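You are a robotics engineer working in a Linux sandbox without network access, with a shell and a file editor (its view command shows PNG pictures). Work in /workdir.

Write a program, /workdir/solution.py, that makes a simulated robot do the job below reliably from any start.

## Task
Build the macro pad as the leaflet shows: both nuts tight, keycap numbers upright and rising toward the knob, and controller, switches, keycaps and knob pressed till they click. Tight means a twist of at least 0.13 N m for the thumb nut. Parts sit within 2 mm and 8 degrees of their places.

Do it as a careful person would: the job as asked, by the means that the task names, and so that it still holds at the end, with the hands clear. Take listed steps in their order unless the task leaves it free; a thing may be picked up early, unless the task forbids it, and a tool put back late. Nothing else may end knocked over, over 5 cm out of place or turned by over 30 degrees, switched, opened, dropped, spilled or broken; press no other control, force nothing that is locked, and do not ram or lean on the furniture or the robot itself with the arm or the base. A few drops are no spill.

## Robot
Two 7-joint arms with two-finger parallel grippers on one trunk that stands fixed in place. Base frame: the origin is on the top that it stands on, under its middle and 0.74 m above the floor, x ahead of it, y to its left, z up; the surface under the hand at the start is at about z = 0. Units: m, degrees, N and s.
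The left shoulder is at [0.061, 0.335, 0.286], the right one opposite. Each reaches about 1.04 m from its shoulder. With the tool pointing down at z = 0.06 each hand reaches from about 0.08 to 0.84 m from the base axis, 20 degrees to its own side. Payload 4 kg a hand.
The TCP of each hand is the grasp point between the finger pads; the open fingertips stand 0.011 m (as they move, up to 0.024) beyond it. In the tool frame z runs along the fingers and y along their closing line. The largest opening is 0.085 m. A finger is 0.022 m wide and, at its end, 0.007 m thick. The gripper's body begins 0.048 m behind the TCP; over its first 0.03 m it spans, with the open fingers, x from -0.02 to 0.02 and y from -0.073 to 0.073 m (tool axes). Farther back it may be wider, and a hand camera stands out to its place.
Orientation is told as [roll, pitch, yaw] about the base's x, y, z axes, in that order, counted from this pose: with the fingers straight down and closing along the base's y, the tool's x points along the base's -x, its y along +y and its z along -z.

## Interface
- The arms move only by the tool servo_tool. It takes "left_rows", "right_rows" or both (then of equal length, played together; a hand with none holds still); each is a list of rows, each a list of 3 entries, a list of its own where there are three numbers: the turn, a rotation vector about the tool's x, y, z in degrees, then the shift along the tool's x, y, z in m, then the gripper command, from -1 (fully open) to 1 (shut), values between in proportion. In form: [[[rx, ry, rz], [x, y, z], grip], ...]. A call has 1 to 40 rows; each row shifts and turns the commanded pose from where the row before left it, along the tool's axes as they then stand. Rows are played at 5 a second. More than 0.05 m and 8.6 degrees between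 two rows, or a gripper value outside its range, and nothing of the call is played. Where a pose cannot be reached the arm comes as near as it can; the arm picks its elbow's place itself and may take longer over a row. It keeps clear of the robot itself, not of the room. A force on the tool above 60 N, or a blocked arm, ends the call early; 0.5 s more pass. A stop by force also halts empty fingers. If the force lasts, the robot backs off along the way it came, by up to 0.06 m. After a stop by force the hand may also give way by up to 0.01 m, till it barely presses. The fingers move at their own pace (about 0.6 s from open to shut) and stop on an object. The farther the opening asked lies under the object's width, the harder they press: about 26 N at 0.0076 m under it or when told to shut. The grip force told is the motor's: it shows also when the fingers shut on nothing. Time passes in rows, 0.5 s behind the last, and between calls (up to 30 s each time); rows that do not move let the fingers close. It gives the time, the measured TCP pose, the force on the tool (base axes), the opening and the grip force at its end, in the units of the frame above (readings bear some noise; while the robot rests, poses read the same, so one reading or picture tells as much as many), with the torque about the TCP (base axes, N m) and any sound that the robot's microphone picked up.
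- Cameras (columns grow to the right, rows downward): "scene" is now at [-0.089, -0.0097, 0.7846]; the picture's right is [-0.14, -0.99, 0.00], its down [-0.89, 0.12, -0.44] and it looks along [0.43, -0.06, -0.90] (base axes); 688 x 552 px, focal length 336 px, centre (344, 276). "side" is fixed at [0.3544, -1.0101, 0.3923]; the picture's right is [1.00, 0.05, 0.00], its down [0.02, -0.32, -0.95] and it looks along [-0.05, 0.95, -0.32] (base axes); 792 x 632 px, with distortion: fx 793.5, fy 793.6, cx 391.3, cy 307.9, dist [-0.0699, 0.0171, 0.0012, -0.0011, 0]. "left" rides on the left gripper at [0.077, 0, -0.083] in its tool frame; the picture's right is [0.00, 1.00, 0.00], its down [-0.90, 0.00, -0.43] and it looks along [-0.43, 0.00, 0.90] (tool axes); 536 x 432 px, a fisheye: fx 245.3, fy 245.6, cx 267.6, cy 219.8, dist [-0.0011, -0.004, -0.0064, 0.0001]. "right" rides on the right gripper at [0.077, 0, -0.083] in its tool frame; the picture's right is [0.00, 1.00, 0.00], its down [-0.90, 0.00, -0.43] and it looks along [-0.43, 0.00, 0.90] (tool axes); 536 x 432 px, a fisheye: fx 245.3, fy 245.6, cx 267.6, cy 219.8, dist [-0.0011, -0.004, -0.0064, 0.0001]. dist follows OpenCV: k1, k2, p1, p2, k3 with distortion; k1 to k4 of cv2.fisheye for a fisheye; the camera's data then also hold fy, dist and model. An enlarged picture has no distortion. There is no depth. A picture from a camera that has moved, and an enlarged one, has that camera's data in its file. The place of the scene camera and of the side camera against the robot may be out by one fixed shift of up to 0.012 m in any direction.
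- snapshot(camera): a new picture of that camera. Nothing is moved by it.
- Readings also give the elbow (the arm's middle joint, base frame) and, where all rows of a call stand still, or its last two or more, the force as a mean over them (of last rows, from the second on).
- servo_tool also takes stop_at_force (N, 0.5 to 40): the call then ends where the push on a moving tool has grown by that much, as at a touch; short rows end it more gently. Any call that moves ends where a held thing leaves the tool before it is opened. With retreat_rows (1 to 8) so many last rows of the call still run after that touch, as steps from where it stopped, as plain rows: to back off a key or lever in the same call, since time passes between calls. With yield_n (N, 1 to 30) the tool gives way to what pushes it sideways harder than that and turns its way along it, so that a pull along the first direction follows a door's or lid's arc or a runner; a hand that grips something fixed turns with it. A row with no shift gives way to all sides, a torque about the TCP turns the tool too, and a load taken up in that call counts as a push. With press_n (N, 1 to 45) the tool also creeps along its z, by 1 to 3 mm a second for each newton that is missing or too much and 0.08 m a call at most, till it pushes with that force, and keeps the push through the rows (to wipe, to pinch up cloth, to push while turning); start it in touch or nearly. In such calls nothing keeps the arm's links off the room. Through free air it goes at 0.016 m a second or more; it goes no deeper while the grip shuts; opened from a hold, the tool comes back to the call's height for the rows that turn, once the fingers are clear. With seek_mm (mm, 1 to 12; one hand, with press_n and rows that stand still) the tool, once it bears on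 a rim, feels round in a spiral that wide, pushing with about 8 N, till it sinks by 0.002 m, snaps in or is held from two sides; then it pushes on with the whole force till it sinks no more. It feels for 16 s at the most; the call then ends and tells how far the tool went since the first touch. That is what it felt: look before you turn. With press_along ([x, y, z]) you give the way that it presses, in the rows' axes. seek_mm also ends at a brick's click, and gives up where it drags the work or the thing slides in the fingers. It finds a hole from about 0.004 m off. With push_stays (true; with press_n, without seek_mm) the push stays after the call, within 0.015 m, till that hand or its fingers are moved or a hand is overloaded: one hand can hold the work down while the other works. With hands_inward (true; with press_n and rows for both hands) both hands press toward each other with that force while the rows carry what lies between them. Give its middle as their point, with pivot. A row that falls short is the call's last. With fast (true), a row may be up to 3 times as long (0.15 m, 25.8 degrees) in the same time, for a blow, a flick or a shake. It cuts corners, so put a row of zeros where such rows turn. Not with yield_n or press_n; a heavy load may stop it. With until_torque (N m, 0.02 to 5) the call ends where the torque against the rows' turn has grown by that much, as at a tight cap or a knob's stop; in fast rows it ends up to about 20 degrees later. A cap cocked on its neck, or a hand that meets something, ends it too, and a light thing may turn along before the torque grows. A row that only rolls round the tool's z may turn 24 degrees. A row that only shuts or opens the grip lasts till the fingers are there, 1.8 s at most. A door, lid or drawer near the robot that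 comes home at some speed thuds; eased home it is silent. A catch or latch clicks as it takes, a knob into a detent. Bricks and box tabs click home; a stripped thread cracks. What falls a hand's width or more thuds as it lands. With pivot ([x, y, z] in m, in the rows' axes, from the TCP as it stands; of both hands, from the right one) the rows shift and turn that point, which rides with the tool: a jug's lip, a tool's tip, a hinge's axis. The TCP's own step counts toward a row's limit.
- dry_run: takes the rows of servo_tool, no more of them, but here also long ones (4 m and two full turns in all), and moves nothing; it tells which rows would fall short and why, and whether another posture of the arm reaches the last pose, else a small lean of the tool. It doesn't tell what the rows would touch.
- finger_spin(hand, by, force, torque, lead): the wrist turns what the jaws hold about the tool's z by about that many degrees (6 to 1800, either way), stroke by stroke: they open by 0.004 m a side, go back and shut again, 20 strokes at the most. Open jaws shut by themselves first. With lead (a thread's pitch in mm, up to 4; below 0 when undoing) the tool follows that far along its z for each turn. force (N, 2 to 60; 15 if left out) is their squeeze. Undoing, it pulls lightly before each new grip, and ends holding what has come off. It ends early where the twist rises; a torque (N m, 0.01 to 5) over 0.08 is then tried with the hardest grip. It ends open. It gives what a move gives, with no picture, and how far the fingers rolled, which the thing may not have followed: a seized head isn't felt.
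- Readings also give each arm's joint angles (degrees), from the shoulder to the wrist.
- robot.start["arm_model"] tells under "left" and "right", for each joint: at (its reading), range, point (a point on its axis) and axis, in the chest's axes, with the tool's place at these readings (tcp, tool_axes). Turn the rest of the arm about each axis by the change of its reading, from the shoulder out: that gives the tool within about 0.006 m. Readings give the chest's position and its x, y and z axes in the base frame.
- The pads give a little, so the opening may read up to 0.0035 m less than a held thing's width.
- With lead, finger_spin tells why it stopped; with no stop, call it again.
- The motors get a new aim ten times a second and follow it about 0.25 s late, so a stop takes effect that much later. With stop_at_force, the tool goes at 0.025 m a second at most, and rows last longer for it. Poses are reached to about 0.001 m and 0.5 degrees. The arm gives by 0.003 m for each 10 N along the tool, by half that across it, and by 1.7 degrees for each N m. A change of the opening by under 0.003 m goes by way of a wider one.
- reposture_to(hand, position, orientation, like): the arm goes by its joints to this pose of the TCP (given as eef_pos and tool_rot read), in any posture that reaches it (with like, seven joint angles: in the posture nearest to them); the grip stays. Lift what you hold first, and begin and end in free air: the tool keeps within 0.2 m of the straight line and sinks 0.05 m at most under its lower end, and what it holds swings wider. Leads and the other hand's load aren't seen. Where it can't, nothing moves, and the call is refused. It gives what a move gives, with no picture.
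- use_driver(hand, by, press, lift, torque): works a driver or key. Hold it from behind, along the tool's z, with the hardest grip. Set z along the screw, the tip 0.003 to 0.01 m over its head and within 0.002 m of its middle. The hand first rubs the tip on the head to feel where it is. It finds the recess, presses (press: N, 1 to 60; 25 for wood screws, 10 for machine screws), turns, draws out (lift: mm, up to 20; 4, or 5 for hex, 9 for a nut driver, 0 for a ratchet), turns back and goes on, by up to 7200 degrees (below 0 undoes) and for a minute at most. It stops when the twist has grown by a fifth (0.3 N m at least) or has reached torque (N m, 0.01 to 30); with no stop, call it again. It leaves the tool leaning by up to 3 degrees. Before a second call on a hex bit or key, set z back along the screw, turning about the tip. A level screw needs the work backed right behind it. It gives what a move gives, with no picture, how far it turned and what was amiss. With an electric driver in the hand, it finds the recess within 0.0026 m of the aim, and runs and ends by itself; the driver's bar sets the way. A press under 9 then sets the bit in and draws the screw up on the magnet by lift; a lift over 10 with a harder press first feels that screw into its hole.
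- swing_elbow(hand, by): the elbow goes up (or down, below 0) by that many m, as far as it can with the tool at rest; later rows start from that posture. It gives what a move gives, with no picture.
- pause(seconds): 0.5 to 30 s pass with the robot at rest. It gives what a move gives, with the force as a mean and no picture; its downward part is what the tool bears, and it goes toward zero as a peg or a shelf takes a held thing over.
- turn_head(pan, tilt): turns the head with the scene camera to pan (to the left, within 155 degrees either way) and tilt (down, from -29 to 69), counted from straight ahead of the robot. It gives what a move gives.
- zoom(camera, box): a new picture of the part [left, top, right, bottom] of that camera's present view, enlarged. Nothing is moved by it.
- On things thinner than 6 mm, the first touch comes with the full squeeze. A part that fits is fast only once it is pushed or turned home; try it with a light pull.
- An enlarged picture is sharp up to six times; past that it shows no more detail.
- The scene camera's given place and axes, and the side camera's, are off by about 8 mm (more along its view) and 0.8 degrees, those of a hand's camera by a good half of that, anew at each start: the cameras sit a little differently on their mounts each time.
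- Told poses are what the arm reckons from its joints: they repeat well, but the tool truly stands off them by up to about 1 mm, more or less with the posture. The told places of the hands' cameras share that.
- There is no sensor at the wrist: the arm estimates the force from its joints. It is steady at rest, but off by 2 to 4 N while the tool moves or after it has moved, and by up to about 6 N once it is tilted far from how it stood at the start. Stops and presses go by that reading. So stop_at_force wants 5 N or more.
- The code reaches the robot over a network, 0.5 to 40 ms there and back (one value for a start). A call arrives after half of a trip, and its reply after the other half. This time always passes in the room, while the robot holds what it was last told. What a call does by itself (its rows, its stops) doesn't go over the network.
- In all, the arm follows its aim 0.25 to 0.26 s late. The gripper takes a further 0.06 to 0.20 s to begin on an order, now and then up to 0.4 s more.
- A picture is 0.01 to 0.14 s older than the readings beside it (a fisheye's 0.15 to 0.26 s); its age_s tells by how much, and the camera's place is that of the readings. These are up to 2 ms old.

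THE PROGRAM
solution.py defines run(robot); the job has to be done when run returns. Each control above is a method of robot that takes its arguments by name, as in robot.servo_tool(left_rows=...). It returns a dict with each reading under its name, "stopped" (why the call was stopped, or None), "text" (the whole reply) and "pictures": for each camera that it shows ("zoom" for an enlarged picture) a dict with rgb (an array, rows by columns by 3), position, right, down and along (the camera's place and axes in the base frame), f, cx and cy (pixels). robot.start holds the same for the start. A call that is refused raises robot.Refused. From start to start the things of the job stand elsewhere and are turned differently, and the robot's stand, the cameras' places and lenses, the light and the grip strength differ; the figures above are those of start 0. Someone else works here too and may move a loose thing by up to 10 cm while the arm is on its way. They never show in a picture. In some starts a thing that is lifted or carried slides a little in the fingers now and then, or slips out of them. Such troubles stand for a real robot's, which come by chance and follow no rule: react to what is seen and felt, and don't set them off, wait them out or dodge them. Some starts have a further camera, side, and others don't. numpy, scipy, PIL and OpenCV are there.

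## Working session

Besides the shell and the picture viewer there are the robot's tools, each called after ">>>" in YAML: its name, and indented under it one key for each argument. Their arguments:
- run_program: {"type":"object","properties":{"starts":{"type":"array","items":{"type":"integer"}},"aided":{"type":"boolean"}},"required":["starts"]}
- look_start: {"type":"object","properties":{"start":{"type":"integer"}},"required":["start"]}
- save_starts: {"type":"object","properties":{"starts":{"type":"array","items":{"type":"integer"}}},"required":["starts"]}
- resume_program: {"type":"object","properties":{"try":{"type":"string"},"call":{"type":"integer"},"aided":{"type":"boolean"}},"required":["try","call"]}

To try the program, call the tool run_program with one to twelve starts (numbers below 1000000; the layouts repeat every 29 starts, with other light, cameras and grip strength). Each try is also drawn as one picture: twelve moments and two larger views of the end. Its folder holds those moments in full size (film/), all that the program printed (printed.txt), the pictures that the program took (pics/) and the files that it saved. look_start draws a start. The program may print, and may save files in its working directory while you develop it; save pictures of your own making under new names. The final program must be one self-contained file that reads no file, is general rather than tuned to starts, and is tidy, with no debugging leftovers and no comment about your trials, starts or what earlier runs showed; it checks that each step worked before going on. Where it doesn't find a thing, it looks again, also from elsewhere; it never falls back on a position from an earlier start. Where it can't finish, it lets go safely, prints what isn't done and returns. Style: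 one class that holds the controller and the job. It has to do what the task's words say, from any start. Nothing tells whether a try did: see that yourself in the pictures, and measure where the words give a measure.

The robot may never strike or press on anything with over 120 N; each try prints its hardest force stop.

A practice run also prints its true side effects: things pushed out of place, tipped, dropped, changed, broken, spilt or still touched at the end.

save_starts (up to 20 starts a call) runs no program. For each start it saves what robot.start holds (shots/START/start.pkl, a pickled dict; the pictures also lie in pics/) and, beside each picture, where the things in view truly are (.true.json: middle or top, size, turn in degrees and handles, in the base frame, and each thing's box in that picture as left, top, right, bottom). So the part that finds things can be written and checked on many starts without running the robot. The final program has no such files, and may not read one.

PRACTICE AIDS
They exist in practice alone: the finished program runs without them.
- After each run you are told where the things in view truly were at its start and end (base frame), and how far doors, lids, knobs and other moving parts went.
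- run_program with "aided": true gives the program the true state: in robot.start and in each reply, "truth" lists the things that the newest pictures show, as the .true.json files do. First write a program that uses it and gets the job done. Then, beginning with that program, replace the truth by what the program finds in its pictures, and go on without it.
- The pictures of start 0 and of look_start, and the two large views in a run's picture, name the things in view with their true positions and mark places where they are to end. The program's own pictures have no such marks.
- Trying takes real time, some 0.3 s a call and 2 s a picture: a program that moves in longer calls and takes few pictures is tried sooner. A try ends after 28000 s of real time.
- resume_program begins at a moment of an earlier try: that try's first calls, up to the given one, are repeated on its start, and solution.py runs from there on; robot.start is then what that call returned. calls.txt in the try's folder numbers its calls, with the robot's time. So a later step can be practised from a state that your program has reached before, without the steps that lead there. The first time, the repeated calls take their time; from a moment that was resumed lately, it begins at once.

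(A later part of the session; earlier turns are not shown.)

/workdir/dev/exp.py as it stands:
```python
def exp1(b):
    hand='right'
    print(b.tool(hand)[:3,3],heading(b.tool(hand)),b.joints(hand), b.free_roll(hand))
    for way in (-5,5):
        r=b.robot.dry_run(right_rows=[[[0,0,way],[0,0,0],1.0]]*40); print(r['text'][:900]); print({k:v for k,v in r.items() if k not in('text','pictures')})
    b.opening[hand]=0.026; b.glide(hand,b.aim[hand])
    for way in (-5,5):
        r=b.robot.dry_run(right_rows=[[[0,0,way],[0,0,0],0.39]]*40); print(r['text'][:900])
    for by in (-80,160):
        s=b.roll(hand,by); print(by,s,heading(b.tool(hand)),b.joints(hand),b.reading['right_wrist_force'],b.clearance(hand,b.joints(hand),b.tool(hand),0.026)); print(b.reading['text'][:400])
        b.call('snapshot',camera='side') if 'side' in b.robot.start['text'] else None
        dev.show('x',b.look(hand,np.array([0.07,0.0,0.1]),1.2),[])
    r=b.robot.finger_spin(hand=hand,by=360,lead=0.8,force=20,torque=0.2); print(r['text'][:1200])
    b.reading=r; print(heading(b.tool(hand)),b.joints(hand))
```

```bash
cd /workdir; cat src/p6c_carry.py
```

```text
    # ------------------------------------------------------------ planning

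    def known_column(self, memo, hand, bottom, opening, rise, load=None):
        """As `column`, but tool poses that differ by only a few mm share one answer."""
        key = (hand, load is None, *np.round(bottom[:3, :3].ravel() * 30), *np.round(bottom[:3, 3] / 0.012))
        if key not in memo:
            memo[key] = self.column(hand, bottom, opening, rise, load)
        return memo[key]

    def seating(self, hand, load, seat, memo=None, after=None):
        """The best way to bring a held part to its seat: the column, the part's turn, and where to let go."""
        part, best, fingers = load.part, None, fingertips(load.width + 4 * MM)
        heights = np.arange(max(part.slack[0], 0), part.slack[1] + 0.1 * MM, 0.5 * MM)
        for by in [0] if part.legend else np.arange(0, 360, part.likeness):
            tool = seat @ turn("z", by) @ inverse(load.pose)
            if tilt(tool) < (176 if part is self.kit.nut else 130):
                continue
            arguments = hand, self.pad @ tool, load.width, part.entry + 0.009, load
            column = self.column(*arguments) if memo is None else self.known_column(memo, *arguments)
            if column is None:
                continue
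            cost = column.cost + 0.002 * np.abs(column.joints - (self.joints(hand) if after is None else after)).max()
            if best is not None and cost >= best.cost:
                continue
            for height in heights:
                gap = gaps(self.assembly, apply(raised(tool, height), fingers)).min() / MM
                if gap > 0.7:
                    break
            beside = gaps(self.assembly, apply(raised(tool, height + 1.5 * MM), fingers)).min() / MM
            cost += 0.3 * max(1.5 - beside, 0) + 2 * max(0.5 - gap, 0)
            if gap > (0 if memo is not None else -1.5) and (best is None or cost < best.cost):
                best = Record(column=column, target=seat @ turn("z", by), height=height, cost=cost)
        return best

    def plan_grasp(self, part, found, holds, seat):
        """The best grip on a part; with a seat, one from which it can be set in without being put down."""
        options = list(grasps(part, found.pose, holds(part, found.pose), seat is not None))
        if part is self.kit.nut and seat is not None:
            options = [grasp for grasp in options if abs(grasp.slant) < 1 and grasp.offset < 1]
        firmest = max([0.4] + [grasp.cover for grasp in options])
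        for grasp in options:
            grasp.opening = grasp.width + (0.014 if grasp.width > 0.04 else 0.009)
            grasp.load = Record(part=part, pose=inverse(grasp.tool) @ found.pose, width=grasp.width, waist=grasp.waist,
                                clear=found.edges)
            grasp.cost += 2 * (1 - grasp.cover / firmest) + 0.03 * grasp.offset
            grasp.cost += 0.005 * abs(grasp.lean) + 0.02 * max(-grasp.lean, 0)
            grasp.cost += 4 * crowding(part, found.pose, grasp.tool, grasp.opening, found.view)
            if seat is None:
                grasp.cost += 0.06 * putting_leans(grasp.load)[0][0]
            else:
                grasp.cost += 0.02 * abs(grasp.slant) + 0.02 * max(-grasp.slant, 0)
            for tool in self.failed_grasps:
                if distance(grasp.tool, tool) < 0.03 and abs(grasp.tool[:3, 1] @ tool[:3, 1]) > 0.95:
                    grasp.cost += 0.8 + (angle(grasp.tool, tool) < 12)
        memo, best = {}, None
        for grasp in sorted(options, key=lambda grasp: grasp.cost):
            if best is not None and grasp.cost + 0.1 > best.cost:
                break
            tips = apply(inverse(self.pad) @ grasp.tool, fingertips(grasp.opening))
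            passing = tips[tips[:, 2] < BOARD_LEVEL * MM] * (1, 1, 0) + UP * (BOARD_LEVEL + 0.8) * MM
            blocked = max(np.interp(gaps(self.assembly, points).min(initial=1) / MM, (deep, 0, 0.5), (8, 3, 0))
                          for points, deep in ((tips, -3), (passing, -0.7)))
            for hand in HANDS:
                column = self.known_column(memo, hand, grasp.tool, grasp.opening, 0.025)
                if column is None:
                    continue
                cost = grasp.cost + blocked + self.effort(column) + 0.4 * (hand != found.hand)
                if best is not None and cost >= best.cost:
                    continue
                way = Record(cost=0) if seat is None else self.seating(hand, grasp.load, seat, memo, column.joints)
                if way is not None and (best is None or cost + way.cost < best.cost):
                    exact = self.column(hand, grasp.tool, grasp.opening, 0.025)
                    if exact is not None:
                        best = Record(grasp=grasp, column=exact, seat=seat, cost=cost + way.cost, blocked=blocked > 5)
        return best

    def plan_pick(self, part, found, seat):
        """How to take a part: straight to its seat if that goes well, else so as to lay it down more handily first."""
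        ways = [(0, part, square_holds, seat)] if found.read or not part.legend else []
        if part is self.kit.board:
            ways += [(3, self.kit.board_end, square_holds, None), (4, part, square_holds, None)]
        else:
            ways += [(3, part, square_holds, None)] + [(4.5, part, skewed_holds, None)] * (not part.long)
        best = None
        for handicap, handled, holds, goal in ways:
            plan = (best is None or best.cost > handicap) and self.plan_grasp(handled, found, holds, goal)
            if plan and (best is None or plan.cost + handicap < best.cost):
                best, plan.cost = plan, plan.cost + handicap
        return best

    # ------------------------------------------------------------ picking up and putting down

    def holds(self, hand):
        return self.held[hand] is not None

    def look_at_held(self, hand):
        load = self.held[hand]
        pose, part = self.tool(hand) @ load.pose, load.part
        if part.long:
            return [self.look(hand, apply(self.tool(hand), (x, 0, 0.02)), 3) for x in (0.085, 0)]
        return [self.look(hand, apply(pose, part.middle), 6)]

    def measure_held(self, hand, views=None):
        """Measures the held part anew, for it may have slid or swung between the pads; tells whether it could."""
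        if not self.holds(hand):
            return False
        load, views = self.held[hand], views or self.look_at_held(hand)
        part, tool = load.part, self.tool(hand)
        if self.fitted and tool[2, 3] < 0.07:
            for view in views:
                view.covers = [view.covers[0], (self.assembly, self.pad)]
        best = fit_in_fingers(load, tool, views)
        clear = match(part.model, best, views)
        change = difference(inverse(tool) @ best, load.pose)  #dev
        dev.show("held", views[0], [(part.model, best)], clear, change[:3] / MM, np.degrees(change[3:]), self.width(hand))  #dev
        if clear > 0.85 * part.clear:
            load.pose, load.clear = inverse(tool) @ best, clear
        return clear > 0.85 * part.clear

    def look_again(self, hand, part, found):
        """The part's pose as seen from just above it; None if it is no longer there."""
        view = self.look(hand, apply(found.pose, part.middle), 2.2 if part.long else 6)
        if part.long:
            pose = fit(part.model, found.pose, [view], (3, 3, 3, 2, 2, 2))
        else:
            starts = [shift(*np.multiply(step, 2 * MM)) @ found.pose
                      for step in itertools.product(range(-2, 3), range(-2, 3), range(-1, 2))]
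            pose = search(part.model, starts, [view], (2, 2, 1, 1, 1, 3), 4)
        dev.show("close", view, [(part.model, pose)], match(part.model, pose, [view]), dev.pp(pose))  #dev
        return pose if match(part.model, pose, [view]) > 0.85 * part.clear else None

    def pick_up(self, found, plan):
        """Takes a second, close look at the part, grips it and lifts it; tells whether it is in the hand."""
        grasp, column, load = plan.grasp, plan.column, plan.grasp.load
        hand, part = column.hand, load.part
        dev.note("grasp", hand, "seat" if plan.seat is not None else "move", grasp.kind, round(grasp.offset), grasp.cover, grasp.cost, plan.cost, column.gap, np.round(column.joints))  #dev
        if not self.enter(column):
            self.failed_grasps.append(grasp.tool)
            return False
        self.opening[hand] = grasp.opening
        self.glide(hand, column.near, 0.08)
        pose = self.look_again(hand, part, found)
        if pose is None:
            self.failed_grasps.append(grasp.tool)
            self.leave(hand, 0)
            return False
        centre = apply(inverse(found.pose), apply(grasp.tool, [0, 0, finger_reach(grasp.width)]))
        turned = np.degrees(difference(pose, found.pose)[5])
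        goal = shift(*apply(pose, centre)) @ turn("z", turned) @ shift(*-apply(found.pose, centre)) @ grasp.tool
        self.nudge(hand, raised(goal, 0.012))
        stopped = self.glide(hand, goal, 0.012, stop_at_force=6)
        short = self.tool(hand)[2, 3] - goal[2, 3]
        dev.note("down", stopped, difference(self.tool(hand), goal)[:3] / MM, self.reading[f"{hand}_wrist_force"])  #dev
        if not stopped or short < max(part.band[1] - part.lowest - 2.5 * MM, 2 * MM):
            self.set_opening(hand, 0)
            dev.note("shut", self.width(hand), self.reading[f"{hand}_grasp_force"], self.reading[f"{hand}_wrist_force"])  #dev
            if self.width(hand) > (0.55 * grasp.width if part.long else 4 * MM):
                load.pose = inverse(self.tool(hand)) @ pose
                load.pose[1, 3] -= apply(load.pose, load.waist)[1]
                self.held[hand] = load
                self.glide(hand, raised(self.aim[hand], 0.012), 0.04)
            else:
                self.set_opening(hand, grasp.opening)
        if not self.holds(hand):
            self.failed_grasps.append(grasp.tool)
        self.leave(hand, 0.013 if self.holds(hand) else 0.025)
        self.measure_held(hand)
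        return self.holds(hand)

    def let_go(self, hand):
        if self.holds(hand):
            self.held[hand] = None
            self.set_opening(hand, self.width(hand) + 6 * MM)

    def free_room(self):
        """A function that tells how far places on the table are from anything there; below zero where they are in it."""
        plan = ground_plan(self.surveys[0], 0, 4 * MM)
        smooth = sample(self.surveys[0].sharpness, plan.pixels) < 0.08
        bare = np.uint8((unlike(plan.tint, "wood") < 0.5) & smooth & plan.shown)
        bare[gaps(PAD_BULK, apply(inverse(self.pad), plan.places.reshape(-1, 3))).reshape(bare.shape) < 0.01] = 0
        room = (cv2.distanceTransform(bare, cv2.DIST_L2, 3) - cv2.distanceTransform(1 - bare, cv2.DIST_L2, 3)) * 4 * MM
        return lambda places: sample(room, (places - plan.places[0, 0])[None, :, 1::-1] / (4 * MM))[0]

    def resting_places(self, hand):
        """Columns by which the held part may be laid on a free stretch of the table, as upright as can be.

        The board, when held by an end, is rather laid across the base, where its edges can be gripped.
        """
        load, room = self.held[hand], self.free_room()
        part = load.part

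        def room_under(tool):
            return room(apply(tool @ load.pose, part.model.points[::7]))

        def ranked(tools, sequel=lambda pose: 0):
            columns = [self.column(hand, tool, load.width + 0.01, 0.025 + 0.01 * part.long, load) for tool in tools]
            return sorted(filter(None, columns), key=lambda column: self.effort(column) + sequel(column.bottom @ load.pose)
                          + 8 * np.mean(room_under(column.bottom) < 0.006))

        def cost_to_seat(pose):
            laid = Record(pose=pose, edges=1, view=self.surveys[0], hand=hand)
            plan = self.plan_grasp(self.kit.board, laid, square_holds, self.kit.board.seats[0])
            return 20 if plan is None else plan.cost

        if part is self.kit.board_end:
            yield from ranked([self.pad @ seat @ turn("z", by) @ inverse(load.pose)
                               for seat in part.seats for by in (90, -90)], cost_to_seat)[:2]
        places = np.array(list(itertools.product(np.arange(0.1, 0.65, 0.02), np.arange(-0.6, 0.6, 0.02), [0])))
        places = places[room(places) > 0.025]
        places = places[np.argsort(np.linalg.norm(places - (0.33, 0, 0), axis=1) - 3 * np.minimum(room(places), 0.06))]
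        ends = np.vstack([apply(load.pose, part.model.corners), fingertips(load.width)])
        for (_, lean), place in itertools.product(putting_leans(load)[:30:3], places[:150]):
            tools = [upright_tool(place, yaw, lean) for yaw in range(0, 360, 30)]
            tools = [raised(tool, 0.3 * MM - apply(tool, ends)[:, 2].min()) for tool in tools]
            yield from ranked(tool for tool in tools if room_under(tool).min() > 0.012)[:1]

    def put_down(self, hand):
        """Lays the held part down; tells where it then is."""
        load = self.held[hand]
        for column in itertools.islice(self.resting_places(hand), 6):
            arrived = self.enter(column)
            if not self.holds(hand):
                return self.lost_at
            if arrived:
                self.glide(hand, column.near, 0.08)
                self.glide(hand, raised(column.bottom, -1 * MM), 0.015, stop_at_force=6)
                self.let_go(hand)
                self.leave(hand)
                return apply(column.bottom @ load.pose, load.part.middle)
        raise RuntimeError(f"there is no free place to put the {load.part.name} down")

    def touching(self, point, rise, aside=0.0):
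        """Tool poses with the tips of the shut fingers that far above a point, each with a cost."""
        tools = []
        for by, lean in itertools.product(range(0, 360, 30), (0, 15, -15, 30, 45)):
            tool = upright_tool((0, 0, 0), heading(self.pad) + by, lean)
            tool = shift(*(point - apply(tool, (-7.4 * MM * np.sign(lean), aside, finger_reach(0))))) @ tool
            gap = gaps(self.assembly, apply(inverse(self.pad) @ tool, fingertips(0))).min()
            tools.append((raised(tool, rise), 0.02 * abs(lean) + 0.3 * max(2 - gap / MM, 0)))
        return tools

    def drag(self, part, found):
        """Draws a part that is hard to grip toward free table, with the fingertips on it; tells where it then is."""
        room, points = self.free_room(), apply(found.pose, part.model.points[::3])
        step = max((0.04 * turn("z", by)[:3, 0] for by in range(0, 360, 15)),
                   key=lambda step: sum(np.minimum(room(points + share * step), 0.025).mean() for share in (0.4, 1)))
        top = apply(found.pose, part.top if part.long else part.middle)
        top[2] = top[2] if part.long else points[:, 2].max()
        column = self.reach_for(found.hand, self.touching(top, 0.008), 0)
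        hand = column.hand
        self.glide(hand, raised(column.bottom, -0.014), 0.012, stop_at_force=6)
        dev.note("drag", step, self.tool(hand)[2, 3] - column.bottom[2, 3], self.reading[f"{hand}_wrist_force"])  #dev
        self.glide(hand, shift(*step) @ self.aim[hand], 0.025, press_n=7, press_along=(-self.aim[hand][2, :3]).tolist())
        dev.note("dragged", self.tool(hand)[:3, 3] - column.bottom[:3, 3], self.reading[f"{hand}_wrist_force"])  #dev
        self.aim[hand], self.failed_grasps = self.tool(hand), []
        self.leave(hand)
        return top + step
```

```bash
cd /workdir; cat src/p6d_job.py
```

```text
    # ------------------------------------------------------------ the pad

    def note_fitted(self, part, seat):
        self.fitted.append((part, seat))
        self.update_assembly()

    def update_assembly(self):
        pieces = list(self.kit.base.model.pieces)
        for part, seat in self.fitted:
            pieces += placed(part.model.pieces, seat)
        self.assembly = edge_model(pieces, 0.8)

    def find_pad(self):
        """Finds the base with all that is on it."""
        whole = Record(**{**vars(self.kit.base), "model": self.assembly})
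        if self.fitted:
            whole.colours = ("dark", "yellow", "green", "grey")
        found = self.find(whole, None if self.pad is None else self.pad[:3, 3])
        self.pad = fit(self.assembly, levelled(found.pose), [found.view], (3, 3, 0.7, 0.1, 0.1, 2))

    def correct_scene_camera(self):
        """Shifts what the head's camera saw by as much as it is out at the base."""
        seen = [fit(self.assembly, shift(x, y) @ self.pad, self.surveys[:1], (10, 10, 0.01, 0.01, 0.01, 1), (4, 3, 2, 1.3))
                for x, y in itertools.product(np.arange(-0.024, 0.025, 0.008), repeat=2)]
        seen = max(seen, key=lambda pose: match(self.assembly, pose, self.surveys[:1]))
        self.scene_error = shift(*(self.pad - seen)[:2, 3])
        for view in self.surveys:
            view.pose = self.scene_error @ view.pose
        self.update_room()
        dev.note("scene error", self.scene_error[:2, 3] / MM)  #dev

    def measure_pad(self, views, cover):
        """Measures the pad anew in views from close by; tells whether it is still where it was."""
        for view in views:
            view.covers = [view.covers[0], cover]
        pose = fit(self.assembly, levelled(self.pad), views, (1.5, 1.5, 0.5, 0.15, 0.15, 0.4), (20, 12, 8, 5, 3, 2, 1.3))
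        clear = match(self.assembly, pose, views)
        dev.show("pad", views[0], [(self.assembly, pose)], clear, difference(pose, self.pad)[:3] / MM, dev.pp(pose))  #dev
        if clear > 0.43:
            self.pad = pose
        return clear > 0.43

    # ------------------------------------------------------------ setting parts in

    def height_in_seat(self, part, pose, seat):
        """How high above its seat a part is, given its pose in the pad's frame; None if it is beside it or askew."""
        own, step = inverse(seat) @ pose, 360 if part.legend else part.likeness
        skew = 0 if part.round else abs((heading(own) + step / 2) % step - step / 2)
        dev.note("off", own[:3, 3] / MM, tilt(own), skew)  #dev
        straight = np.linalg.norm(own[:2, 3]) < 1.8 * MM and max(tilt(own), skew) < (3 if part.long else 8)
        return own[2, 3] if straight and own[2, 3] > -2.5 * MM else None

    def set_in(self, hand, seat):
        """Carries the held part to its seat and lowers it in as far as it goes lightly; tells whether it went in."""
        load = self.held[hand]
        part, arrived, misses = load.part, False, 0

        def tool_at(height):
            if part.round:
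                way.target = seat @ turn("z", heading(inverse(self.pad) @ way.column.bottom @ load.pose))
            return self.pad @ raised(way.target, height) @ inverse(load.pose)

        for _ in range(6):
            way = self.seating(hand, load, seat)
            if way is None:
                break
            dev.note("seating", way.cost, way.height, way.column.gap, np.round(way.column.joints), tilt(way.column.bottom))  #dev
            if not arrived or angle(way.column.top, self.aim[hand]) > 25:
                if arrived:
                    self.leave(hand)
                arrived = self.enter(way.column)
                if not (arrived and self.measure_held(hand)):
                    break
                if angle(tool_at(0), way.column.bottom) > 3:
                    continue
            planned = tool_at(0)
            views = self.look_at_seat(hand, seat, tool_at(part.entry + (0.014 if part.long else 0.009)))
            if not self.measure_held(hand, views):
                break
            if not self.measure_pad(views, (part.model, self.tool(hand) @ load.pose)):
                self.leave(hand)
                self.find_pad()
                arrived = False
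                continue
            if distance(planned, tool_at(0)) > 0.008 or angle(planned, tool_at(0)) > 4:
                continue
            if part.long:
                self.glide(hand, tool_at(part.entry + 0.014))
                self.glide(hand, tool_at(part.entry + 0.006), 0.05)
                if not self.measure_held(hand):
                    break
            self.nudge(hand, tool_at(part.entry + 2.5 * MM))
            self.clicked = False
            stopped = self.glide(hand, tool_at(way.height + min(part.slack[0], 0)), 0.01, stop_at_force=7)
            dev.note("set in", stopped, (inverse(self.pad @ way.target) @ self.tool(hand) @ load.pose)[:3, 3] / MM, self.reading[f"{hand}_wrist_force"])  #dev
            self.measure_held(hand)
            height = self.height_in_seat(part, inverse(self.pad) @ self.tool(hand) @ load.pose, seat)
            if self.clicked or height is not None and height < part.started:
                return True
            self.glide(hand, raised(self.aim[hand], max(part.entry - (height or 0), 0) + 0.005), 0.04)
            misses += 1
            if misses == 3 or not self.holds(hand):
                break
        self.leave(hand)
        return False

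    def look_at_seat(self, hand, seat, above):
        """Pictures of the held part and its seat together; a long part is held aside to show the studs."""
        load = self.held[hand]
        if not load.part.long:
            self.glide(hand, raised(above, 0.018))
            self.glide(hand, above, stop_at_force=10)
            return [self.look(hand, apply(self.pad @ seat, (0, 0, load.part.entry + 0.005)), 4.5)]
        aside = max((above @ shift(y=side * 0.05) for side in (-1, 1)),
                    key=lambda tool: self.clearance(hand, self.joints(hand), tool, load.width, load))
        self.glide(hand, raised(aside, 0.025))
        self.glide(hand, aside, 0.08)
        between = (aside[:3, 3] - above[:3, 3]) / 2
        return [self.look(hand, apply(self.pad, (x * MM, y * MM, 0.035)) + between, 2.8) for x, y in STUDS]

    def install(self, part, seat):
        """Fetches a part and fixes it in its seat, starting over whenever a step does not work out."""
        near, self.failed_grasps, self.clicked = None, [], False
        for _ in range(14):
            found = self.find(part, near, self.pad @ seat)
            near, self.lost_at = apply(found.pose, part.middle), None
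            on_seat = distance(levelled(found.pose), levelled(self.pad @ seat)) < 4 * MM and tilt(found.pose) < 8
            if on_seat and self.fasten(found.hand, part, seat):
                return
            plan = self.plan_pick(part, found, seat)
            if plan is None or plan.blocked or len(self.failed_grasps) > 2:
                near = self.drag(part, found)
                continue
            hand = plan.column.hand
            picked = self.pick_up(found, plan)
            self.failed_grasps = [] if picked else self.failed_grasps
            if picked or self.lost_at is not None:
                for view in self.surveys:
                    view.covers.append((part.model, found.pose))
            went_in = picked and plan.seat is not None and self.set_in(hand, seat)
            fell_in = self.lost_at is not None and np.linalg.norm((self.lost_at - (self.pad @ seat)[:3, 3])[:2]) < 0.035
            if (went_in or fell_in) and self.fasten(hand, part, seat):
                return
            if self.holds(hand):
                near = self.put_down(hand)
            elif picked or self.lost_at is not None:
                near = (self.pad @ seat)[:3, 3] if self.lost_at is None else self.lost_at
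        raise RuntimeError(f"the {part.name} would not go into its place")

    # ------------------------------------------------------------ fixing parts

    def see_in_seat(self, hand, part, seat):
        """The pose of a part that is in or on its seat, in the pad's frame; None if it is not there."""
        places = [(x * MM, y * MM, 0) for x, y in STUDS] if part.long else [part.middle]
        views = [self.look(hand, apply(self.pad @ seat, place), 4.5) for place in places]
        if not self.measure_pad(views, (part.model, self.pad @ seat @ shift(z=part.entry / 4))):
            return None
        for view in views:
            view.covers = view.covers[:1]
        headings = np.arange(0, part.likeness, 7.5) if part.round else [0]
        starts = [self.pad @ raised(seat, height) @ turn("z", by)
                  for height in np.arange(0, part.entry, MM) for by in headings]
        pose = search(part.model, starts, views, (0.4, 0.4, 2, 1.5, 1.5, 6), 3)
        clear = match(part.model, pose, views)
        dev.show("seated", views[-1], [(part.model, pose)], clear, dev.pp(inverse(self.pad @ seat) @ pose))  #dev
        return inverse(self.pad) @ pose if clear > 0.8 * part.clear else None

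    def free_roll(self, hand):
        """How far the hand can be rolled back and forth from where it is; the elbow swings along."""
        limits = []
        for way in (-5, 5):
            joints, by = self.joints(hand), 0
            while abs(by) < 300:
                step = np.r_[0, 0, 0, np.radians(way) * self.aim[hand][:3, 2]]
                before, joints = joints, follow(hand, joints, step)
                beyond = np.maximum(JOINT_LOW - joints, joints - JOINT_HIGH) > 0
                beyond[2] = abs(joints[2]) > 50
                gap = self.clearance(hand, joints, self.aim[hand] @ turn("z", by + way), 0.03)
                tighter = gap < self.clearance(hand, before, self.aim[hand] @ turn("z", by), 0.03)
                if (beyond & (np.abs(joints) > np.abs(before))).any() or gap < 0.003 and tighter:
                    break
                by += way
            limits.append(by)
        return limits

    def reach_for(self, hand, tools, opening):
        """Goes to just above the handiest of some tool poses over the pad, each with a cost; gives its column."""
        options = []
        for other in (hand, other_hand(hand)):
            columns = [(self.column(other, tool, opening, 0.015), cost) for tool, cost in tools]
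            options += [(self.effort(column) + cost + (other != hand), column) for column, cost in columns if column]
        for _, column in sorted(options, key=lambda option: option[0])[:3]:
            self.glide(hand, raised(self.aim[hand], max(column.near[2, 3] - self.aim[hand][2, 3], 0)), 0.08)
            self.opening[column.hand] = opening
            beside = column.hand == hand and np.abs(column.joints - self.joints(hand)).max() < 40
            if not beside:
                self.leave(hand, 0)
            if beside or self.enter(column):
                self.glide(column.hand, column.near, 0.08)
                return column
        raise RuntimeError("neither hand reaches the place")

    def screw_down(self, hand, seat):
        """Runs the nut down its stud, and on till the hardest grip slips round it; tells whether it is tight.

        The nut looks the same every 22.5 degrees. Each stroke is half of that off a whole number of these,
        so the next picture shows whether the nut went along.
        """
        nut, width, stuck = self.kit.nut, 17.7 * MM, 0
        pose = inverse(self.pad) @ self.tool(hand) @ self.held[hand].pose if self.holds(hand) else seat
        for _ in range(100):
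            back, forth = self.free_roll(hand)
            dev.note("roll", back, forth, self.joints(hand))  #dev
            regrip = not self.holds(hand) or back < -30 and forth < min(turns_left(pose, seat), 100)
            if regrip:
                self.held[hand] = None
                self.set_opening(hand, width + 8 * MM)
                self.roll(hand, back)
                pose, forth = self.see_in_seat(hand, nut, seat), self.free_roll(hand)[1]
                if pose is None:
                    return False
                place = apply(self.pad @ pose, (0, 0, 4.5 * MM + finger_reach(width)))
                self.nudge(hand, upright_tool(place, heading(self.aim[hand])))
                self.set_opening(hand, 0)
                self.held[hand] = Record(part=nut, pose=inverse(self.tool(hand)) @ self.pad @ pose, width=width)
                self.glide(hand, raised(self.aim[hand], -MM))
            by, before = (min(turns_left(pose, seat), forth) - 11.25) // 22.5 * 22.5 + 11.25, pose
            if by < 30 or self.roll(hand, by, by / 360 * PITCH):
                return False
            pose = self.see_in_seat(hand, nut, seat)
            if pose is None or not self.holds(hand):
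                return False
            turned = abs((heading(pose) - heading(before) + 11.25) % 22.5 - 11.25)
            stuck = stuck + (0.5 if regrip else 1) if turned < 4 and before[2, 3] - seat[2, 3] < 1.2 * MM else 0
            dev.note("stroke", by, (pose[2, 3] - seat[2, 3]) / MM, turned, self.width(hand) / MM, self.reading[f"{hand}_wrist_force"], heading(self.pad))  #dev
            if stuck >= 2:
                return True
        return False

    def press(self, hand, part, seat, hard):
        """Presses on a part with the shut fingers, till it clicks if it is one that does; tells with which hand."""
        aside = 3.4 * MM * (part is self.kit.switch)  # one finger only, lest the stem wedge between the two
        column = self.reach_for(hand, self.touching(apply(self.pad @ seat, part.top), part.slack[1] + 2 * MM, aside), 0)
        self.nudge(column.hand, column.bottom)
        for force in ((24, 32) if hard else (24,)) if part.clicks else (8,):
            depth = part.slack[1] + 2 * MM + force * ARM_GIVE
            self.glide(column.hand, raised(column.bottom, -depth), 0.015, stop_at_force=force + 8)
            dev.note("press", force, (self.tool(column.hand)[2, 3] - column.bottom[2, 3] + part.slack[1]) / MM + 2, self.reading[f"{column.hand}_wrist_force"])  #dev
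            if self.clicked:
                break
        self.glide(column.hand, column.near, 0.08)
        return column.hand

    def fasten(self, hand, part, seat):
        """Fixes a part that has been set, or has fallen, into its seat; tells whether it then sits as it should."""
        nut, in_seat = part is self.kit.nut, self.holds(hand)
        for attempt in range(5):
            if nut and in_seat and attempt:
                place = apply(self.pad @ seat, (0, 0, 0.034))
                hand = self.reach_for(hand, [(upright_tool(place, by), 0) for by in range(0, 360, 30)], 0.026).hand
            fixed = in_seat and (not nut or self.screw_down(hand, seat))
            self.let_go(hand)
            if in_seat and not nut and (part.clicks or attempt):
                hand = self.press(hand, part, seat, attempt > 0)
            else:
                self.glide(hand, raised(self.aim[hand], 0.025), 0.08)
            self.opening[hand] = 0.05
            self.leave(hand, 0)
            if not in_seat:
                hand = self.hover(apply(self.pad, seat[:3, 3]), 0.17, [hand, other_hand(hand)]) or hand
            pose = self.see_in_seat(hand, part, seat)
            height = None if pose is None else self.height_in_seat(part, pose, seat)
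            in_seat = height is not None and height < part.entry - (not part.clicks) * 2 * MM
            flush = in_seat and height < 1.4 * MM
            if part.clicks and self.clicked and fixed:
                done = flush or not in_seat or attempt > 1
            else:
                done = flush and fixed and (attempt > 1 or not part.clicks)
            if done:
                self.note_fitted(part, seat @ turn("z", heading(pose) if nut else 0))
                return True
            if not in_seat:
                return False
        raise RuntimeError(f"the {part.name} is in its place but does not go home")

    def press_loosened(self):
        """Where something was heard to pop, presses the parts that were fitted before once more."""
        tops = {tuple(np.round(seat[:2, 3], 3)): (part, seat) for part, seat in self.fitted[:-1] if part.clicks}
        for _ in range(3):
            pops, self.pops = self.pops, []
            for part, seat in tops.values():
                covered = distance(seat, self.fitted[-1][1]) < 0.008
                if not covered and any(np.linalg.norm((pop - (self.pad @ seat)[:3, 3])[:2]) < 0.03 for pop in pops):
                    self.leave(self.press(min(HANDS, key=self.is_parked), part, seat, False), 0)

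    # ------------------------------------------------------------ the job

    def steps(self):
        kit = self.kit
        parts = [kit.board, kit.plate, kit.nut, kit.controller, kit.switch, *kit.caps, kit.knob]
        return [(part, seat) for part in parts for seat in part.seats]

    def build(self):
        if self.pad is None:
            for hand in HANDS:
                self.park(hand)
                self.calibrate(hand)
            self.survey()
            self.update_assembly()
            self.find_pad()
            self.correct_scene_camera()
        for part, seat in self.steps()[len(self.fitted):]:
            dev.checkpoint(self, part)  #dev
            self.install(part, seat)
            self.press_loosened()
        dev.checkpoint(self, None)  #dev

    def withdraw(self):
        """Lays down whatever is still held and takes both hands away from the table."""
        for hand in HANDS:
            if self.holds(hand):
                self.leave(hand)
                self.put_down(hand)
            self.leave(hand, 0)
            self.park(hand)

    def run(self):
        for work in (self.build, self.withdraw):
            try:
                work()
            except (RuntimeError, self.robot.Refused) as trouble:
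                print(f"Cannot go on: {trouble}.")
        left = [part.name for part, _ in self.steps()[len(self.fitted):]]
        print(f"Not fitted: {', '.join(left)}." if left else "The macro pad is built.")


def run(robot):
    dev.prepare(robot)  #dev
    builder = MacroPadBuilder(robot)
    dev.restore(builder)  #dev
    builder.run()
```

```bash
cd /workdir; cat src/p4_arm.py; cat dev/hooks.py
```

```text
# ---------------------------------------------------------------- the arms

HANDS = ("left", "right")
SIDE = {"left": 1, "right": -1}
UPPER_ARM, FOREARM, WRIST_TO_TCP = 0.4208, 0.3143, 0.3095
JOINT_SIGNS = {"left": np.array([-1, 1, 1, 1, 1, 1, 1]), "right": np.array([1, 1, -1, 1, -1, 1, -1])}
JOINT_LOW = np.array([-170, -120, -170, 14, -170, -112, -168])
JOINT_HIGH = np.array([170, 120, 170, 141, 170, 112, 168])
POINTING_DOWN = turn("y", 180)
FULL_OPENING = 0.085
PARKED = np.array([0, -5, 0, 50, 0, 105, 90.0])
CAMERA = frame(np.array([[0, -0.9026, -0.4304], [1, 0, 0], [0, -0.4304, 0.9026]]), [0.077, 0, -0.083])
TRAVEL_HEIGHT = 0.09
ARM_GIVE = 0.3 * MM  # along the tool, for each N
SEARCH_PLACES = [(0.15, 0.48), (0.15, 0.18), (0.4, 0.45), (0.4, 0.15), (0.0, 0.5), (0.0, 0.16), (0.6, 0.42),
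                 (0.15, -0.48), (0.15, -0.18), (0.4, -0.45), (0.4, -0.15), (0.0, -0.5), (0.0, -0.16), (0.6, -0.42)]


def other_hand(hand):
    return HANDS[hand == "left"]


def shoulder(hand):
    return np.array([0.06, 0.33 * SIDE[hand], 0.2858])


def skeleton(hand, joints):
    """Elbow, wrist and tool pose at these joint angles."""
    q = joints * JOINT_SIGNS[hand]
    elbow = shift(*shoulder(hand)) @ turn("z", q[0]) @ turn("y", q[1]) @ shift(z=UPPER_ARM)
    wrist = elbow @ turn("z", q[2]) @ turn("y", q[3]) @ shift(z=FOREARM)
    tool = wrist @ turn("z", q[4]) @ turn("y", q[5]) @ turn("z", q[6] + 180) @ shift(z=WRIST_TO_TCP)
    return elbow[:3, 3], wrist[:3, 3], tool


def ball_angles(axes, share):
    """Turns about z, y and z that give the axes: the way with the smaller turns, the last weighed by `share`."""
    first = np.degrees(np.arctan2(axes[1, 2], axes[0, 2]))
    second = np.degrees(np.arccos(np.clip(axes[2, 2], -1, 1)))
    third = np.degrees(np.arctan2(axes[2, 1], -axes[2, 0]))
    if (1 - share) * abs(first) + share * abs(third) > 90:
        return first - np.copysign(180, first), -second, third - np.copysign(180, third)
    return first, second, third


def posture(hand, tool, swivel):
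    """Joint angles for the tool pose, with the elbow swung inward by `swivel` degrees; None if out of range."""
    span = tool[:3, 3] - WRIST_TO_TCP * tool[:3, 2] - shoulder(hand)
    length = np.linalg.norm(span)
    bend = (length ** 2 - UPPER_ARM ** 2 - FOREARM ** 2) / (2 * UPPER_ARM * FOREARM)
    if abs(bend) >= 1:
        return None
    bend = np.degrees(np.arccos(bend))
    lift = np.degrees(np.arccos((length ** 2 + UPPER_ARM ** 2 - FOREARM ** 2) / (2 * length * UPPER_ARM)))
    upper = (turn("z", np.degrees(np.arctan2(span[1], span[0]))) @ turn("y", np.degrees(np.arccos(span[2] / length)))
             @ turn("z", swivel * SIDE[hand]) @ turn("y", -lift))
    rest = inverse(upper @ turn("y", bend)) @ tool @ turn("z", 180)
    joints = np.r_[ball_angles(upper, 0.5), bend, ball_angles(rest, 0.0)] * JOINT_SIGNS[hand]
    return joints if (joints > JOINT_LOW).all() and (joints < JOINT_HIGH).all() else None


def follow(hand, joints, step):
    """The joint angles after a small step of the tool, which the arm shares out with the least motion."""
    tool = skeleton(hand, joints)[2]
    slopes = np.array([difference(skeleton(hand, joints + change)[2], tool) for change in 0.1 * np.eye(7)]).T / 0.1
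    return joints + np.linalg.pinv(slopes) @ step


def robot_solids():
    """The mast with its foot and bracket, and the arms' fixed columns."""
    return [solid(None, ring(49, sides=12), 0, 45), solid(None, ring(40, sides=12), 45, 300),
            block(0, 0.067, -0.015, 0.015, 0.115, 0.089),
            solid(None, ring(25, (-20, 0), 8), 110, 850, ring(70, (-150, 0), 8))] + [
        solid(None, ring(48, shoulder(hand)[:2] / MM, 12), 0, 340) for hand in HANDS]


def hand_balls(opening):
    """Balls (x, y, z, radius) in the tool's frame that fill the hand; the first four are the fingertips."""
    tip, balls = finger_reach(opening), []
    for side in (-1, 1):
        balls[:0] = [(x, side * (opening / 2 + 0.005), tip - 0.008, 0.008) for x in (-0.005, 0.005)]
        balls += [(0, side * (opening / 2 + 0.014), -0.022, 0.016), (0, side * (0.043 + 0.1 * opening), -0.052, 0.021),
                  (0.045, side * 0.025, -0.17, 0.024)]
    return np.array(balls + [(0, 0, -0.06, 0.025), (0, 0, -0.105, 0.038), (0, 0, -0.145, 0.044), (0, 0, -0.195, 0.044),
                             (0, 0, -0.25, 0.044), (0.083, 0, -0.098, 0.018), (0.055, 0, -0.115, 0.012)])


def arm_balls(hand, joints):
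    """Balls in the base frame that fill the arm from the shoulder to the wrist; the first three are by its column."""
    elbow, wrist, _ = skeleton(hand, joints)
    upper, lower = np.linspace(shoulder(hand), elbow, 6), np.linspace(elbow, wrist, 5)[1:]
    return np.vstack([np.c_[upper, np.full(6, 0.062)], np.c_[lower, np.full(4, 0.058)]])


def parked_balls(hand):
    """Balls in the base frame that fill the parked arm with its hand."""
    balls = hand_balls(FULL_OPENING)
    return np.vstack([arm_balls(hand, PARKED), np.c_[apply(skeleton(hand, PARKED)[2], balls[:, :3]), balls[:, 3]]])


PARKED_BALLS = {hand: parked_balls(hand) for hand in HANDS}
PAD_BULK = edge_model([block(-0.126, 0.126, -0.022, 0.022, 0.036)], 1000)


def upright_tool(place, yaw, lean=0.0):
    """The tool pointing down at a place, its camera toward `yaw`; a lean above zero lifts the camera."""
    return shift(*place) @ turn("z", yaw + 180) @ POINTING_DOWN @ turn("y", lean)


def square_holds(part, pose):
    """Where the pads may lie flat on the part: the closing line's heading, the width, and points of the faces."""
    for pair, along in itertools.product(part.sides, np.arange(-60, 61, 15) * MM if part.long else [0]):
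        face = pose @ shift(pair.x) @ turn("z", pair.across) @ shift(y=along)
        slope, length = abs(face[2, 0]), min(pair.half_length, 0.011)
        if slope <= part.slope and abs(along) <= pair.half_length:
            band = apply(face, [(0, y, z) for y in np.linspace(-length, length, 7) for z in np.linspace(*part.band, 5)])
            sink = slope * pair.width / 2 * part.long
            yield Record(heading=heading(face), width=pair.width, centre=band.mean(0), band=band - UP * sink, sink=sink,
                         cost=7.5 * abs(along) + 6 * slope * part.long + 0.5 * (pair.x > 0))


def skewed_holds(part, pose):
    """Holds on a small part from every side, for where its faces cannot be got at."""
    corners, middle = apply(pose, part.model.corners), apply(pose, part.middle)
    for by in range(0, 180, 20):
        line = turn("z", by)[:3, 0]
        span = (corners - middle) @ line
        band = middle + np.array(list(itertools.product((-4, 0, 4), repeat=3))) * MM
        yield Record(heading=by, width=np.ptp(span), centre=middle + line * (span.min() + span.max()) / 2,
                     band=band, sink=0, cost=40 * np.ptp(span) - 0.6)


def grasps(part, pose, holds, for_seat):
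    """Ways to grip the part where it lies, each with the tool's pose, its lean and how much of the faces it covers."""
    floor = 0.0 if part.long else max(apply(pose, part.model.corners)[:, 2].min(), 0.0)
    across, deep = np.meshgrid([0] if part.long else np.arange(-8, 8.1, 2), np.arange(-12, 16.1, 0.4), indexing="ij")
    offsets = np.stack([across, np.zeros_like(across), deep], -1) * MM
    for hold, facing in itertools.product(holds, (-90, 90)):
        tip, yaw = finger_reach(hold.width), hold.heading + facing
        level = upright_tool(hold.centre, yaw)
        own = np.degrees(np.arctan2(-pose[:3, 2] @ level[:3, 0], -pose[:3, 2] @ level[:3, 2]))
        slants = [0] if part.long else (0, 10, -10, 20, -20, 31, -31, 42, -42)
        leans = own + np.array(slants) if for_seat else [own * part.long, 15, -15, 30, -25, -33, 45, 55]
        for lean in (lean for lean in leans if -36 <= lean <= 58):
            start = upright_tool(hold.centre, yaw, lean) @ shift(z=-tip)
            corners = apply(start, offsets[..., None, :] + [(-0.011, 0, tip), (0.011, 0, tip)])
            free = (corners[..., 2].min(-1) > floor + 0.7 * MM) & (deep < 6.1 + 4 * part.long + hold.sink / MM)
            if for_seat or part.long:
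                free &= apply(inverse(pose), corners)[..., 2].min(-1) > part.lowest - hold.sink
            inside = apply(inverse(start), hold.band) - offsets[..., None, :]
            bite = np.minimum(0.011 - np.abs(inside[..., 0]), tip - inside[..., 2])
            covers = np.clip(bite / (3 * MM), 0, 1).mean(-1) * free
            for i, j in enumerate(np.argmax(covers + 0.001 * free * deep, axis=1)):
                if covers[i, j] > part.firm:
                    yield Record(tool=start @ shift(*offsets[i, j]), width=hold.width, lean=lean, slant=lean - own,
                                 kind=(round(yaw), round(lean)),  #dev
                                 cover=covers[i, j], offset=abs(across[i, j]), cost=hold.cost,
                                 waist=apply(inverse(pose), hold.centre))


def putting_leans(load):
    """The tool's leans for laying a held part down, each after how badly it would then land; the best first."""
    part, leans = load.part, np.arange(-36, 59, 2)
    ups = np.c_[np.sin(np.radians(leans)), 0 * leans, -np.cos(np.radians(leans))]
    tilts = np.degrees(np.arccos(np.clip(ups @ load.pose[:3, 2], -1, 1)))
    falls = (apply(load.pose, part.model.corners) @ ups.T).min(0) - (fingertips(load.width) @ ups.T).min(0)
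    off = np.abs(tilts - np.clip(tilts, *part.calm)) + 0.1 * np.abs(tilts - part.calm[0])
    return sorted(zip(off + 0.02 * np.abs(leans) + 2.5 * np.maximum(falls, 0) / MM, leans))


def fit_in_fingers(load, tool, views):
    """The pose of a held part. It may have slid, swung or rocked, and the fingers give a little to either side."""
    part, pivot = load.part, shift(*apply(load.pose, load.waist))
    leeway = (5, 1.5, 4, 4, 6, 1) if part.long else (3, 1.5, 3, 5, 10, 2)
    near = np.multiply(leeway, (0.4, 0.7, 0.2, 0.5, 0.4, 1))
    rocks = (0, 0.7 * part.taper, -0.7 * part.taper) if part.taper else (0,)
    rocked = [shift(y=aside * MM) @ turn("x", by) @ inverse(pivot) @ load.pose
              for aside, by in itertools.product((0, -1.4, 1.4), rocks)]
    best = max((fit(part.model, tool @ pivot @ pose, views, near, reaches, tool[:3, :3])
                for pose, reaches in zip(rocked + rocked[:1], [(6, 4, 2, 1.3)] * len(rocked) + [(12, 8, 5, 3, 2, 1.3)])),
               key=lambda pose: support(part.model, pose, views))
    if match(part.model, best, views) < max(0.55, 0.85 * load.clear):
        slides, swings = (range(-24, 25, 4), range(-33, 34, 3)) if part.long else (range(-8, 9, 2), range(-48, 49, 12))
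        starts = [tool @ shift(x * MM, 0, z * MM) @ pivot @ turn("y", by) @ pose
                  for x, by, z, pose in itertools.product(slides, swings, (-3, 0, 3, 6), rocked[:1 if part.long else 9])]
        other = search(part.model, starts, views, leeway, 4, tool[:3, :3])
        if support(part.model, other, views) > 1.15 * max(support(part.model, best, views), 5):
            return other
    return best


def turns_left(pose, seat):
    """By how many degrees a nut can surely still be turned, but at least a short stroke."""
    return max((pose[2, 3] - seat[2, 3] - 0.4 * MM) / PITCH * 360, 57)


def crowding(part, pose, tool, opening, view):
    """The share of the fingers' room that the view shows taken up by something other than the part."""
    tip = finger_reach(opening)
    points = apply(tool, [(x, side * (opening / 2 + y * MM), tip - z * MM) for side in (-1, 1)
                          for x in np.linspace(-0.012, 0.012, 7) for y, z in ((0, 0), (4, 0), (8, 0), (15, 8))])
    back = inverse(pose)
    points = points[~hidden(part.model, apply(back, points + 2 * (points - view.pose[:3, 3]) * 0.2),
                            apply(back, view.pose[:3, 3]))]
    if not len(points):
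        return 0.0
    pixels = project(view, points)[None]
    tints, sharp = sample(view.tint, pixels)[0], sample(view.sharpness, pixels)[0] > 0.06
    coloured = (unlike(tints, "wood") > 0.55) & (unlike(tints, "brown") > 0.5)
    wooden = (sharp | (unlike(tints, "wood") > 0.55)) * (0.4 if apply(tool, (0, 0, tip))[2] > 0.007 else 1.0)
    return float(np.maximum(coloured, wooden).sum() / 56)
# development hooks (exec'd into the dev solution's namespace)
import pickle,os,sys,time,json
class Dev:
    n=0; calls=0; log=None; t=0; cfg={}
    def fmt(s,a):
        if isinstance(a,(float,np.floating)): return f"{a:.3f}"
        if isinstance(a,np.ndarray): return '['+' '.join(f"{x:.2f}" if abs(x)<1e4 and x!=int(x) else f"{x:.0f}" for x in a.ravel())+']'
        if isinstance(a,(tuple,list)): return '('+' '.join(s.fmt(x) for x in a)+')'
        return str(a).split(' hand): the force on the tool changed')[0]
    def note(s,*a):
        if s.log is None: s.log=open('log.txt','w',buffering=1); s.t0=time.time()
        print(f"c{s.calls} t{s.t:.0f} r{time.time()-s.t0:.0f}",*map(s.fmt,a),file=s.log)
    def pp(s,T): return f"[{T[0,3]*1000:.1f} {T[1,3]*1000:.1f} {T[2,3]*1000:.1f}] yaw {heading(T):.1f} tilt {tilt(T):.1f}"
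    def called(s,b,control,args,reply):
        s.calls+=1; s.t=reply.get('t',s.t)
        txt=reply.get('text','')
        if control not in('zoom','snapshot'):
            extra=[l for l in txt.split('\n') if l.strip() and not l.startswith(('t:','left_','right_','chest','head pan','stopped','left joints allow','right joints allow'))]
            extra=[l for l in extra if not l.startswith('stops so far')]
            if extra: s.note('TEXT',control,extra)
        if reply.get('stopped') and 'stop_at_force' not in args: s.note('STOP',control,reply['stopped'][:110],[(b.tool(h)[:3,3],b.joints(h)) for h in HANDS])
    def show(s,name,view,items,*a):
        s.n+=1; name=f"{s.calls:03d}_{name.replace(' ','')}"; s.note(name,*a); os.makedirs('dbg',exist_ok=True)
        im=np.clip(view.rgb[:,:,::-1]*1.35,0,255).astype(np.uint8).copy()
        for model,pose in items:
            idx,px,n=visible_edges(model,pose,view,900)
            if not len(idx): continue
            o,c=nearest_edges(view,px,n,1.5); w=c*np.exp(-0.5*(o/1.5)**2)
            for p,k in zip(px,w): cv2.circle(im,(int(round(p[0]*8)),int(round(p[1]*8))),6,(255,255,0) if k>0.4 else (255,0,255),-1,cv2.LINE_AA,3)
        cv2.imwrite(f'dbg/{name}.jpg',im)
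        pickle.dump(dict(png=cv2.imencode('.jpg',view.rgb,[1,97])[1],pose=view.pose,f=view.f,centre=view.centre,poses=[p for _,p in items],covers=[p for _,p in view.covers],width=s.b.reading['left_width'],width_r=s.b.reading['right_width']),open(f'dbg/{name}.pkl','wb'))
    def peek(s,b,hand,name,point):
        if s.cfg.get('peek'): s.show(name,b.look(hand,point,5),[])
    def drop(s,b,control,args,reply):
        key=len(b.fitted); hand=next((h for h in HANDS if b.held[h]),None); D=s.__dict__.setdefault('drops',{})
        if not hand or key not in s.cfg.get('drop',[]) or control not in('servo_tool','reposture_to') or reply['stopped']: return reply
        if key not in D:
            s.rng=np.random.default_rng(key+int(1e4*abs(b.pad[0,3]))+s.cfg.get('seed',0)); D[key]=int(s.rng.integers(*s.cfg.get('when',[1,7])))
        D[key]-=1
        if D[key]: return reply
        b.reading=reply; T=b.tool(hand); high=T[2,3]>0.085
        a=s.rng.uniform(0,6.3); d=(T[:3,:3].T@np.array([np.cos(a),np.sin(a),0])*0.018*high); g=1-2*min(b.width(hand)+0.008,0.085)/0.085
        rows=[[[0,0,0],(k*d).tolist(),x] for k,x in((1,g),(1,g),(0,g),(-1,g),(-1,g),(0,1),(0,1),(0,1))]
        reply=b.robot.servo_tool(**{f'{hand}_rows':rows}); reply['stopped']='DROP the held thing left the tool'
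        return reply
    def state(s,b):
        d={k:v for k,v in vars(b).items() if k not in('install','build','robot','reading','kit','assembly','room','fitted')}
        d['fitted']=[(p.name,seat) for p,seat in b.fitted]
        d['surveys']=[Record(rgb=v.rgb,pose=v.pose,f=v.f,centre=v.centre) for v in b.surveys[:7]]; d['covers']=b.surveys[0].covers
        return d
    def checkpoint(s,b,part):
        s.note('=====',len(b.fitted),part and part.name)
        if s.cfg.get('save',True): pickle.dump(s.state(b),open(f'state_{s.calls}.pkl','wb'))
        if len(b.fitted)>=s.cfg.get('until',99): raise RuntimeError('until')
    def prepare(s,robot):
        if robot.start['t']>0: robot.start['pictures']=dict(left=None,right=None)
    def restore(s,b):
        s.b=b; s.cfg=json.load(open('/workdir/dev/cfg.json'))
        if s.cfg.get('skip'):
            inner=b.install
            def install(part,seat):
                try: inner(part,seat)
                except RuntimeError as e:
                    s.note('FAILED',part.name,str(e)); print('FAILED',part.name,e)
                    if part.long: raise
                    b.withdraw(); b.note_fitted(part,seat)
            b.install=install
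        if b.robot.start['t']>0:
            d=pickle.load(open(s.cfg['state'],'rb')); s.calls=int(s.cfg['state'].split('_')[-1][:-4])
            parts={p.name:p for p,_ in b.steps()}
            d['fitted']=[(parts[n],seat) for n,seat in d['fitted']]
            d['surveys']=[add_tints(make_view(dict(rgb=v.rgb,f=v.f,cx=v.centre[0]+.5,cy=v.centre[1]+.5),v.pose)) for v in d['surveys']]
            for v in d['surveys']: v.covers=list(d.get('covers',[]))
            d.setdefault('failed_views',[]); d.setdefault('trail',{h:[] for h in HANDS}); d.setdefault('bumps',{h:[] for h in HANDS}); vars(b).update(d); b.update_room(); b.update_assembly()
            if 'call' in s.cfg:
                b.aim={h:b.tool(h) for h in HANDS}; b.opening={h:b.width(h) for h in HANDS}; s.calls=s.cfg.get('call',s.calls)
            if 'exp' in s.cfg: b.build=lambda: globals()['exp%d'%s.cfg['exp']](b)
dev=Dev()
if os.path.exists('/workdir/dev/exp.py'): exec(open('/workdir/dev/exp.py').read())
```

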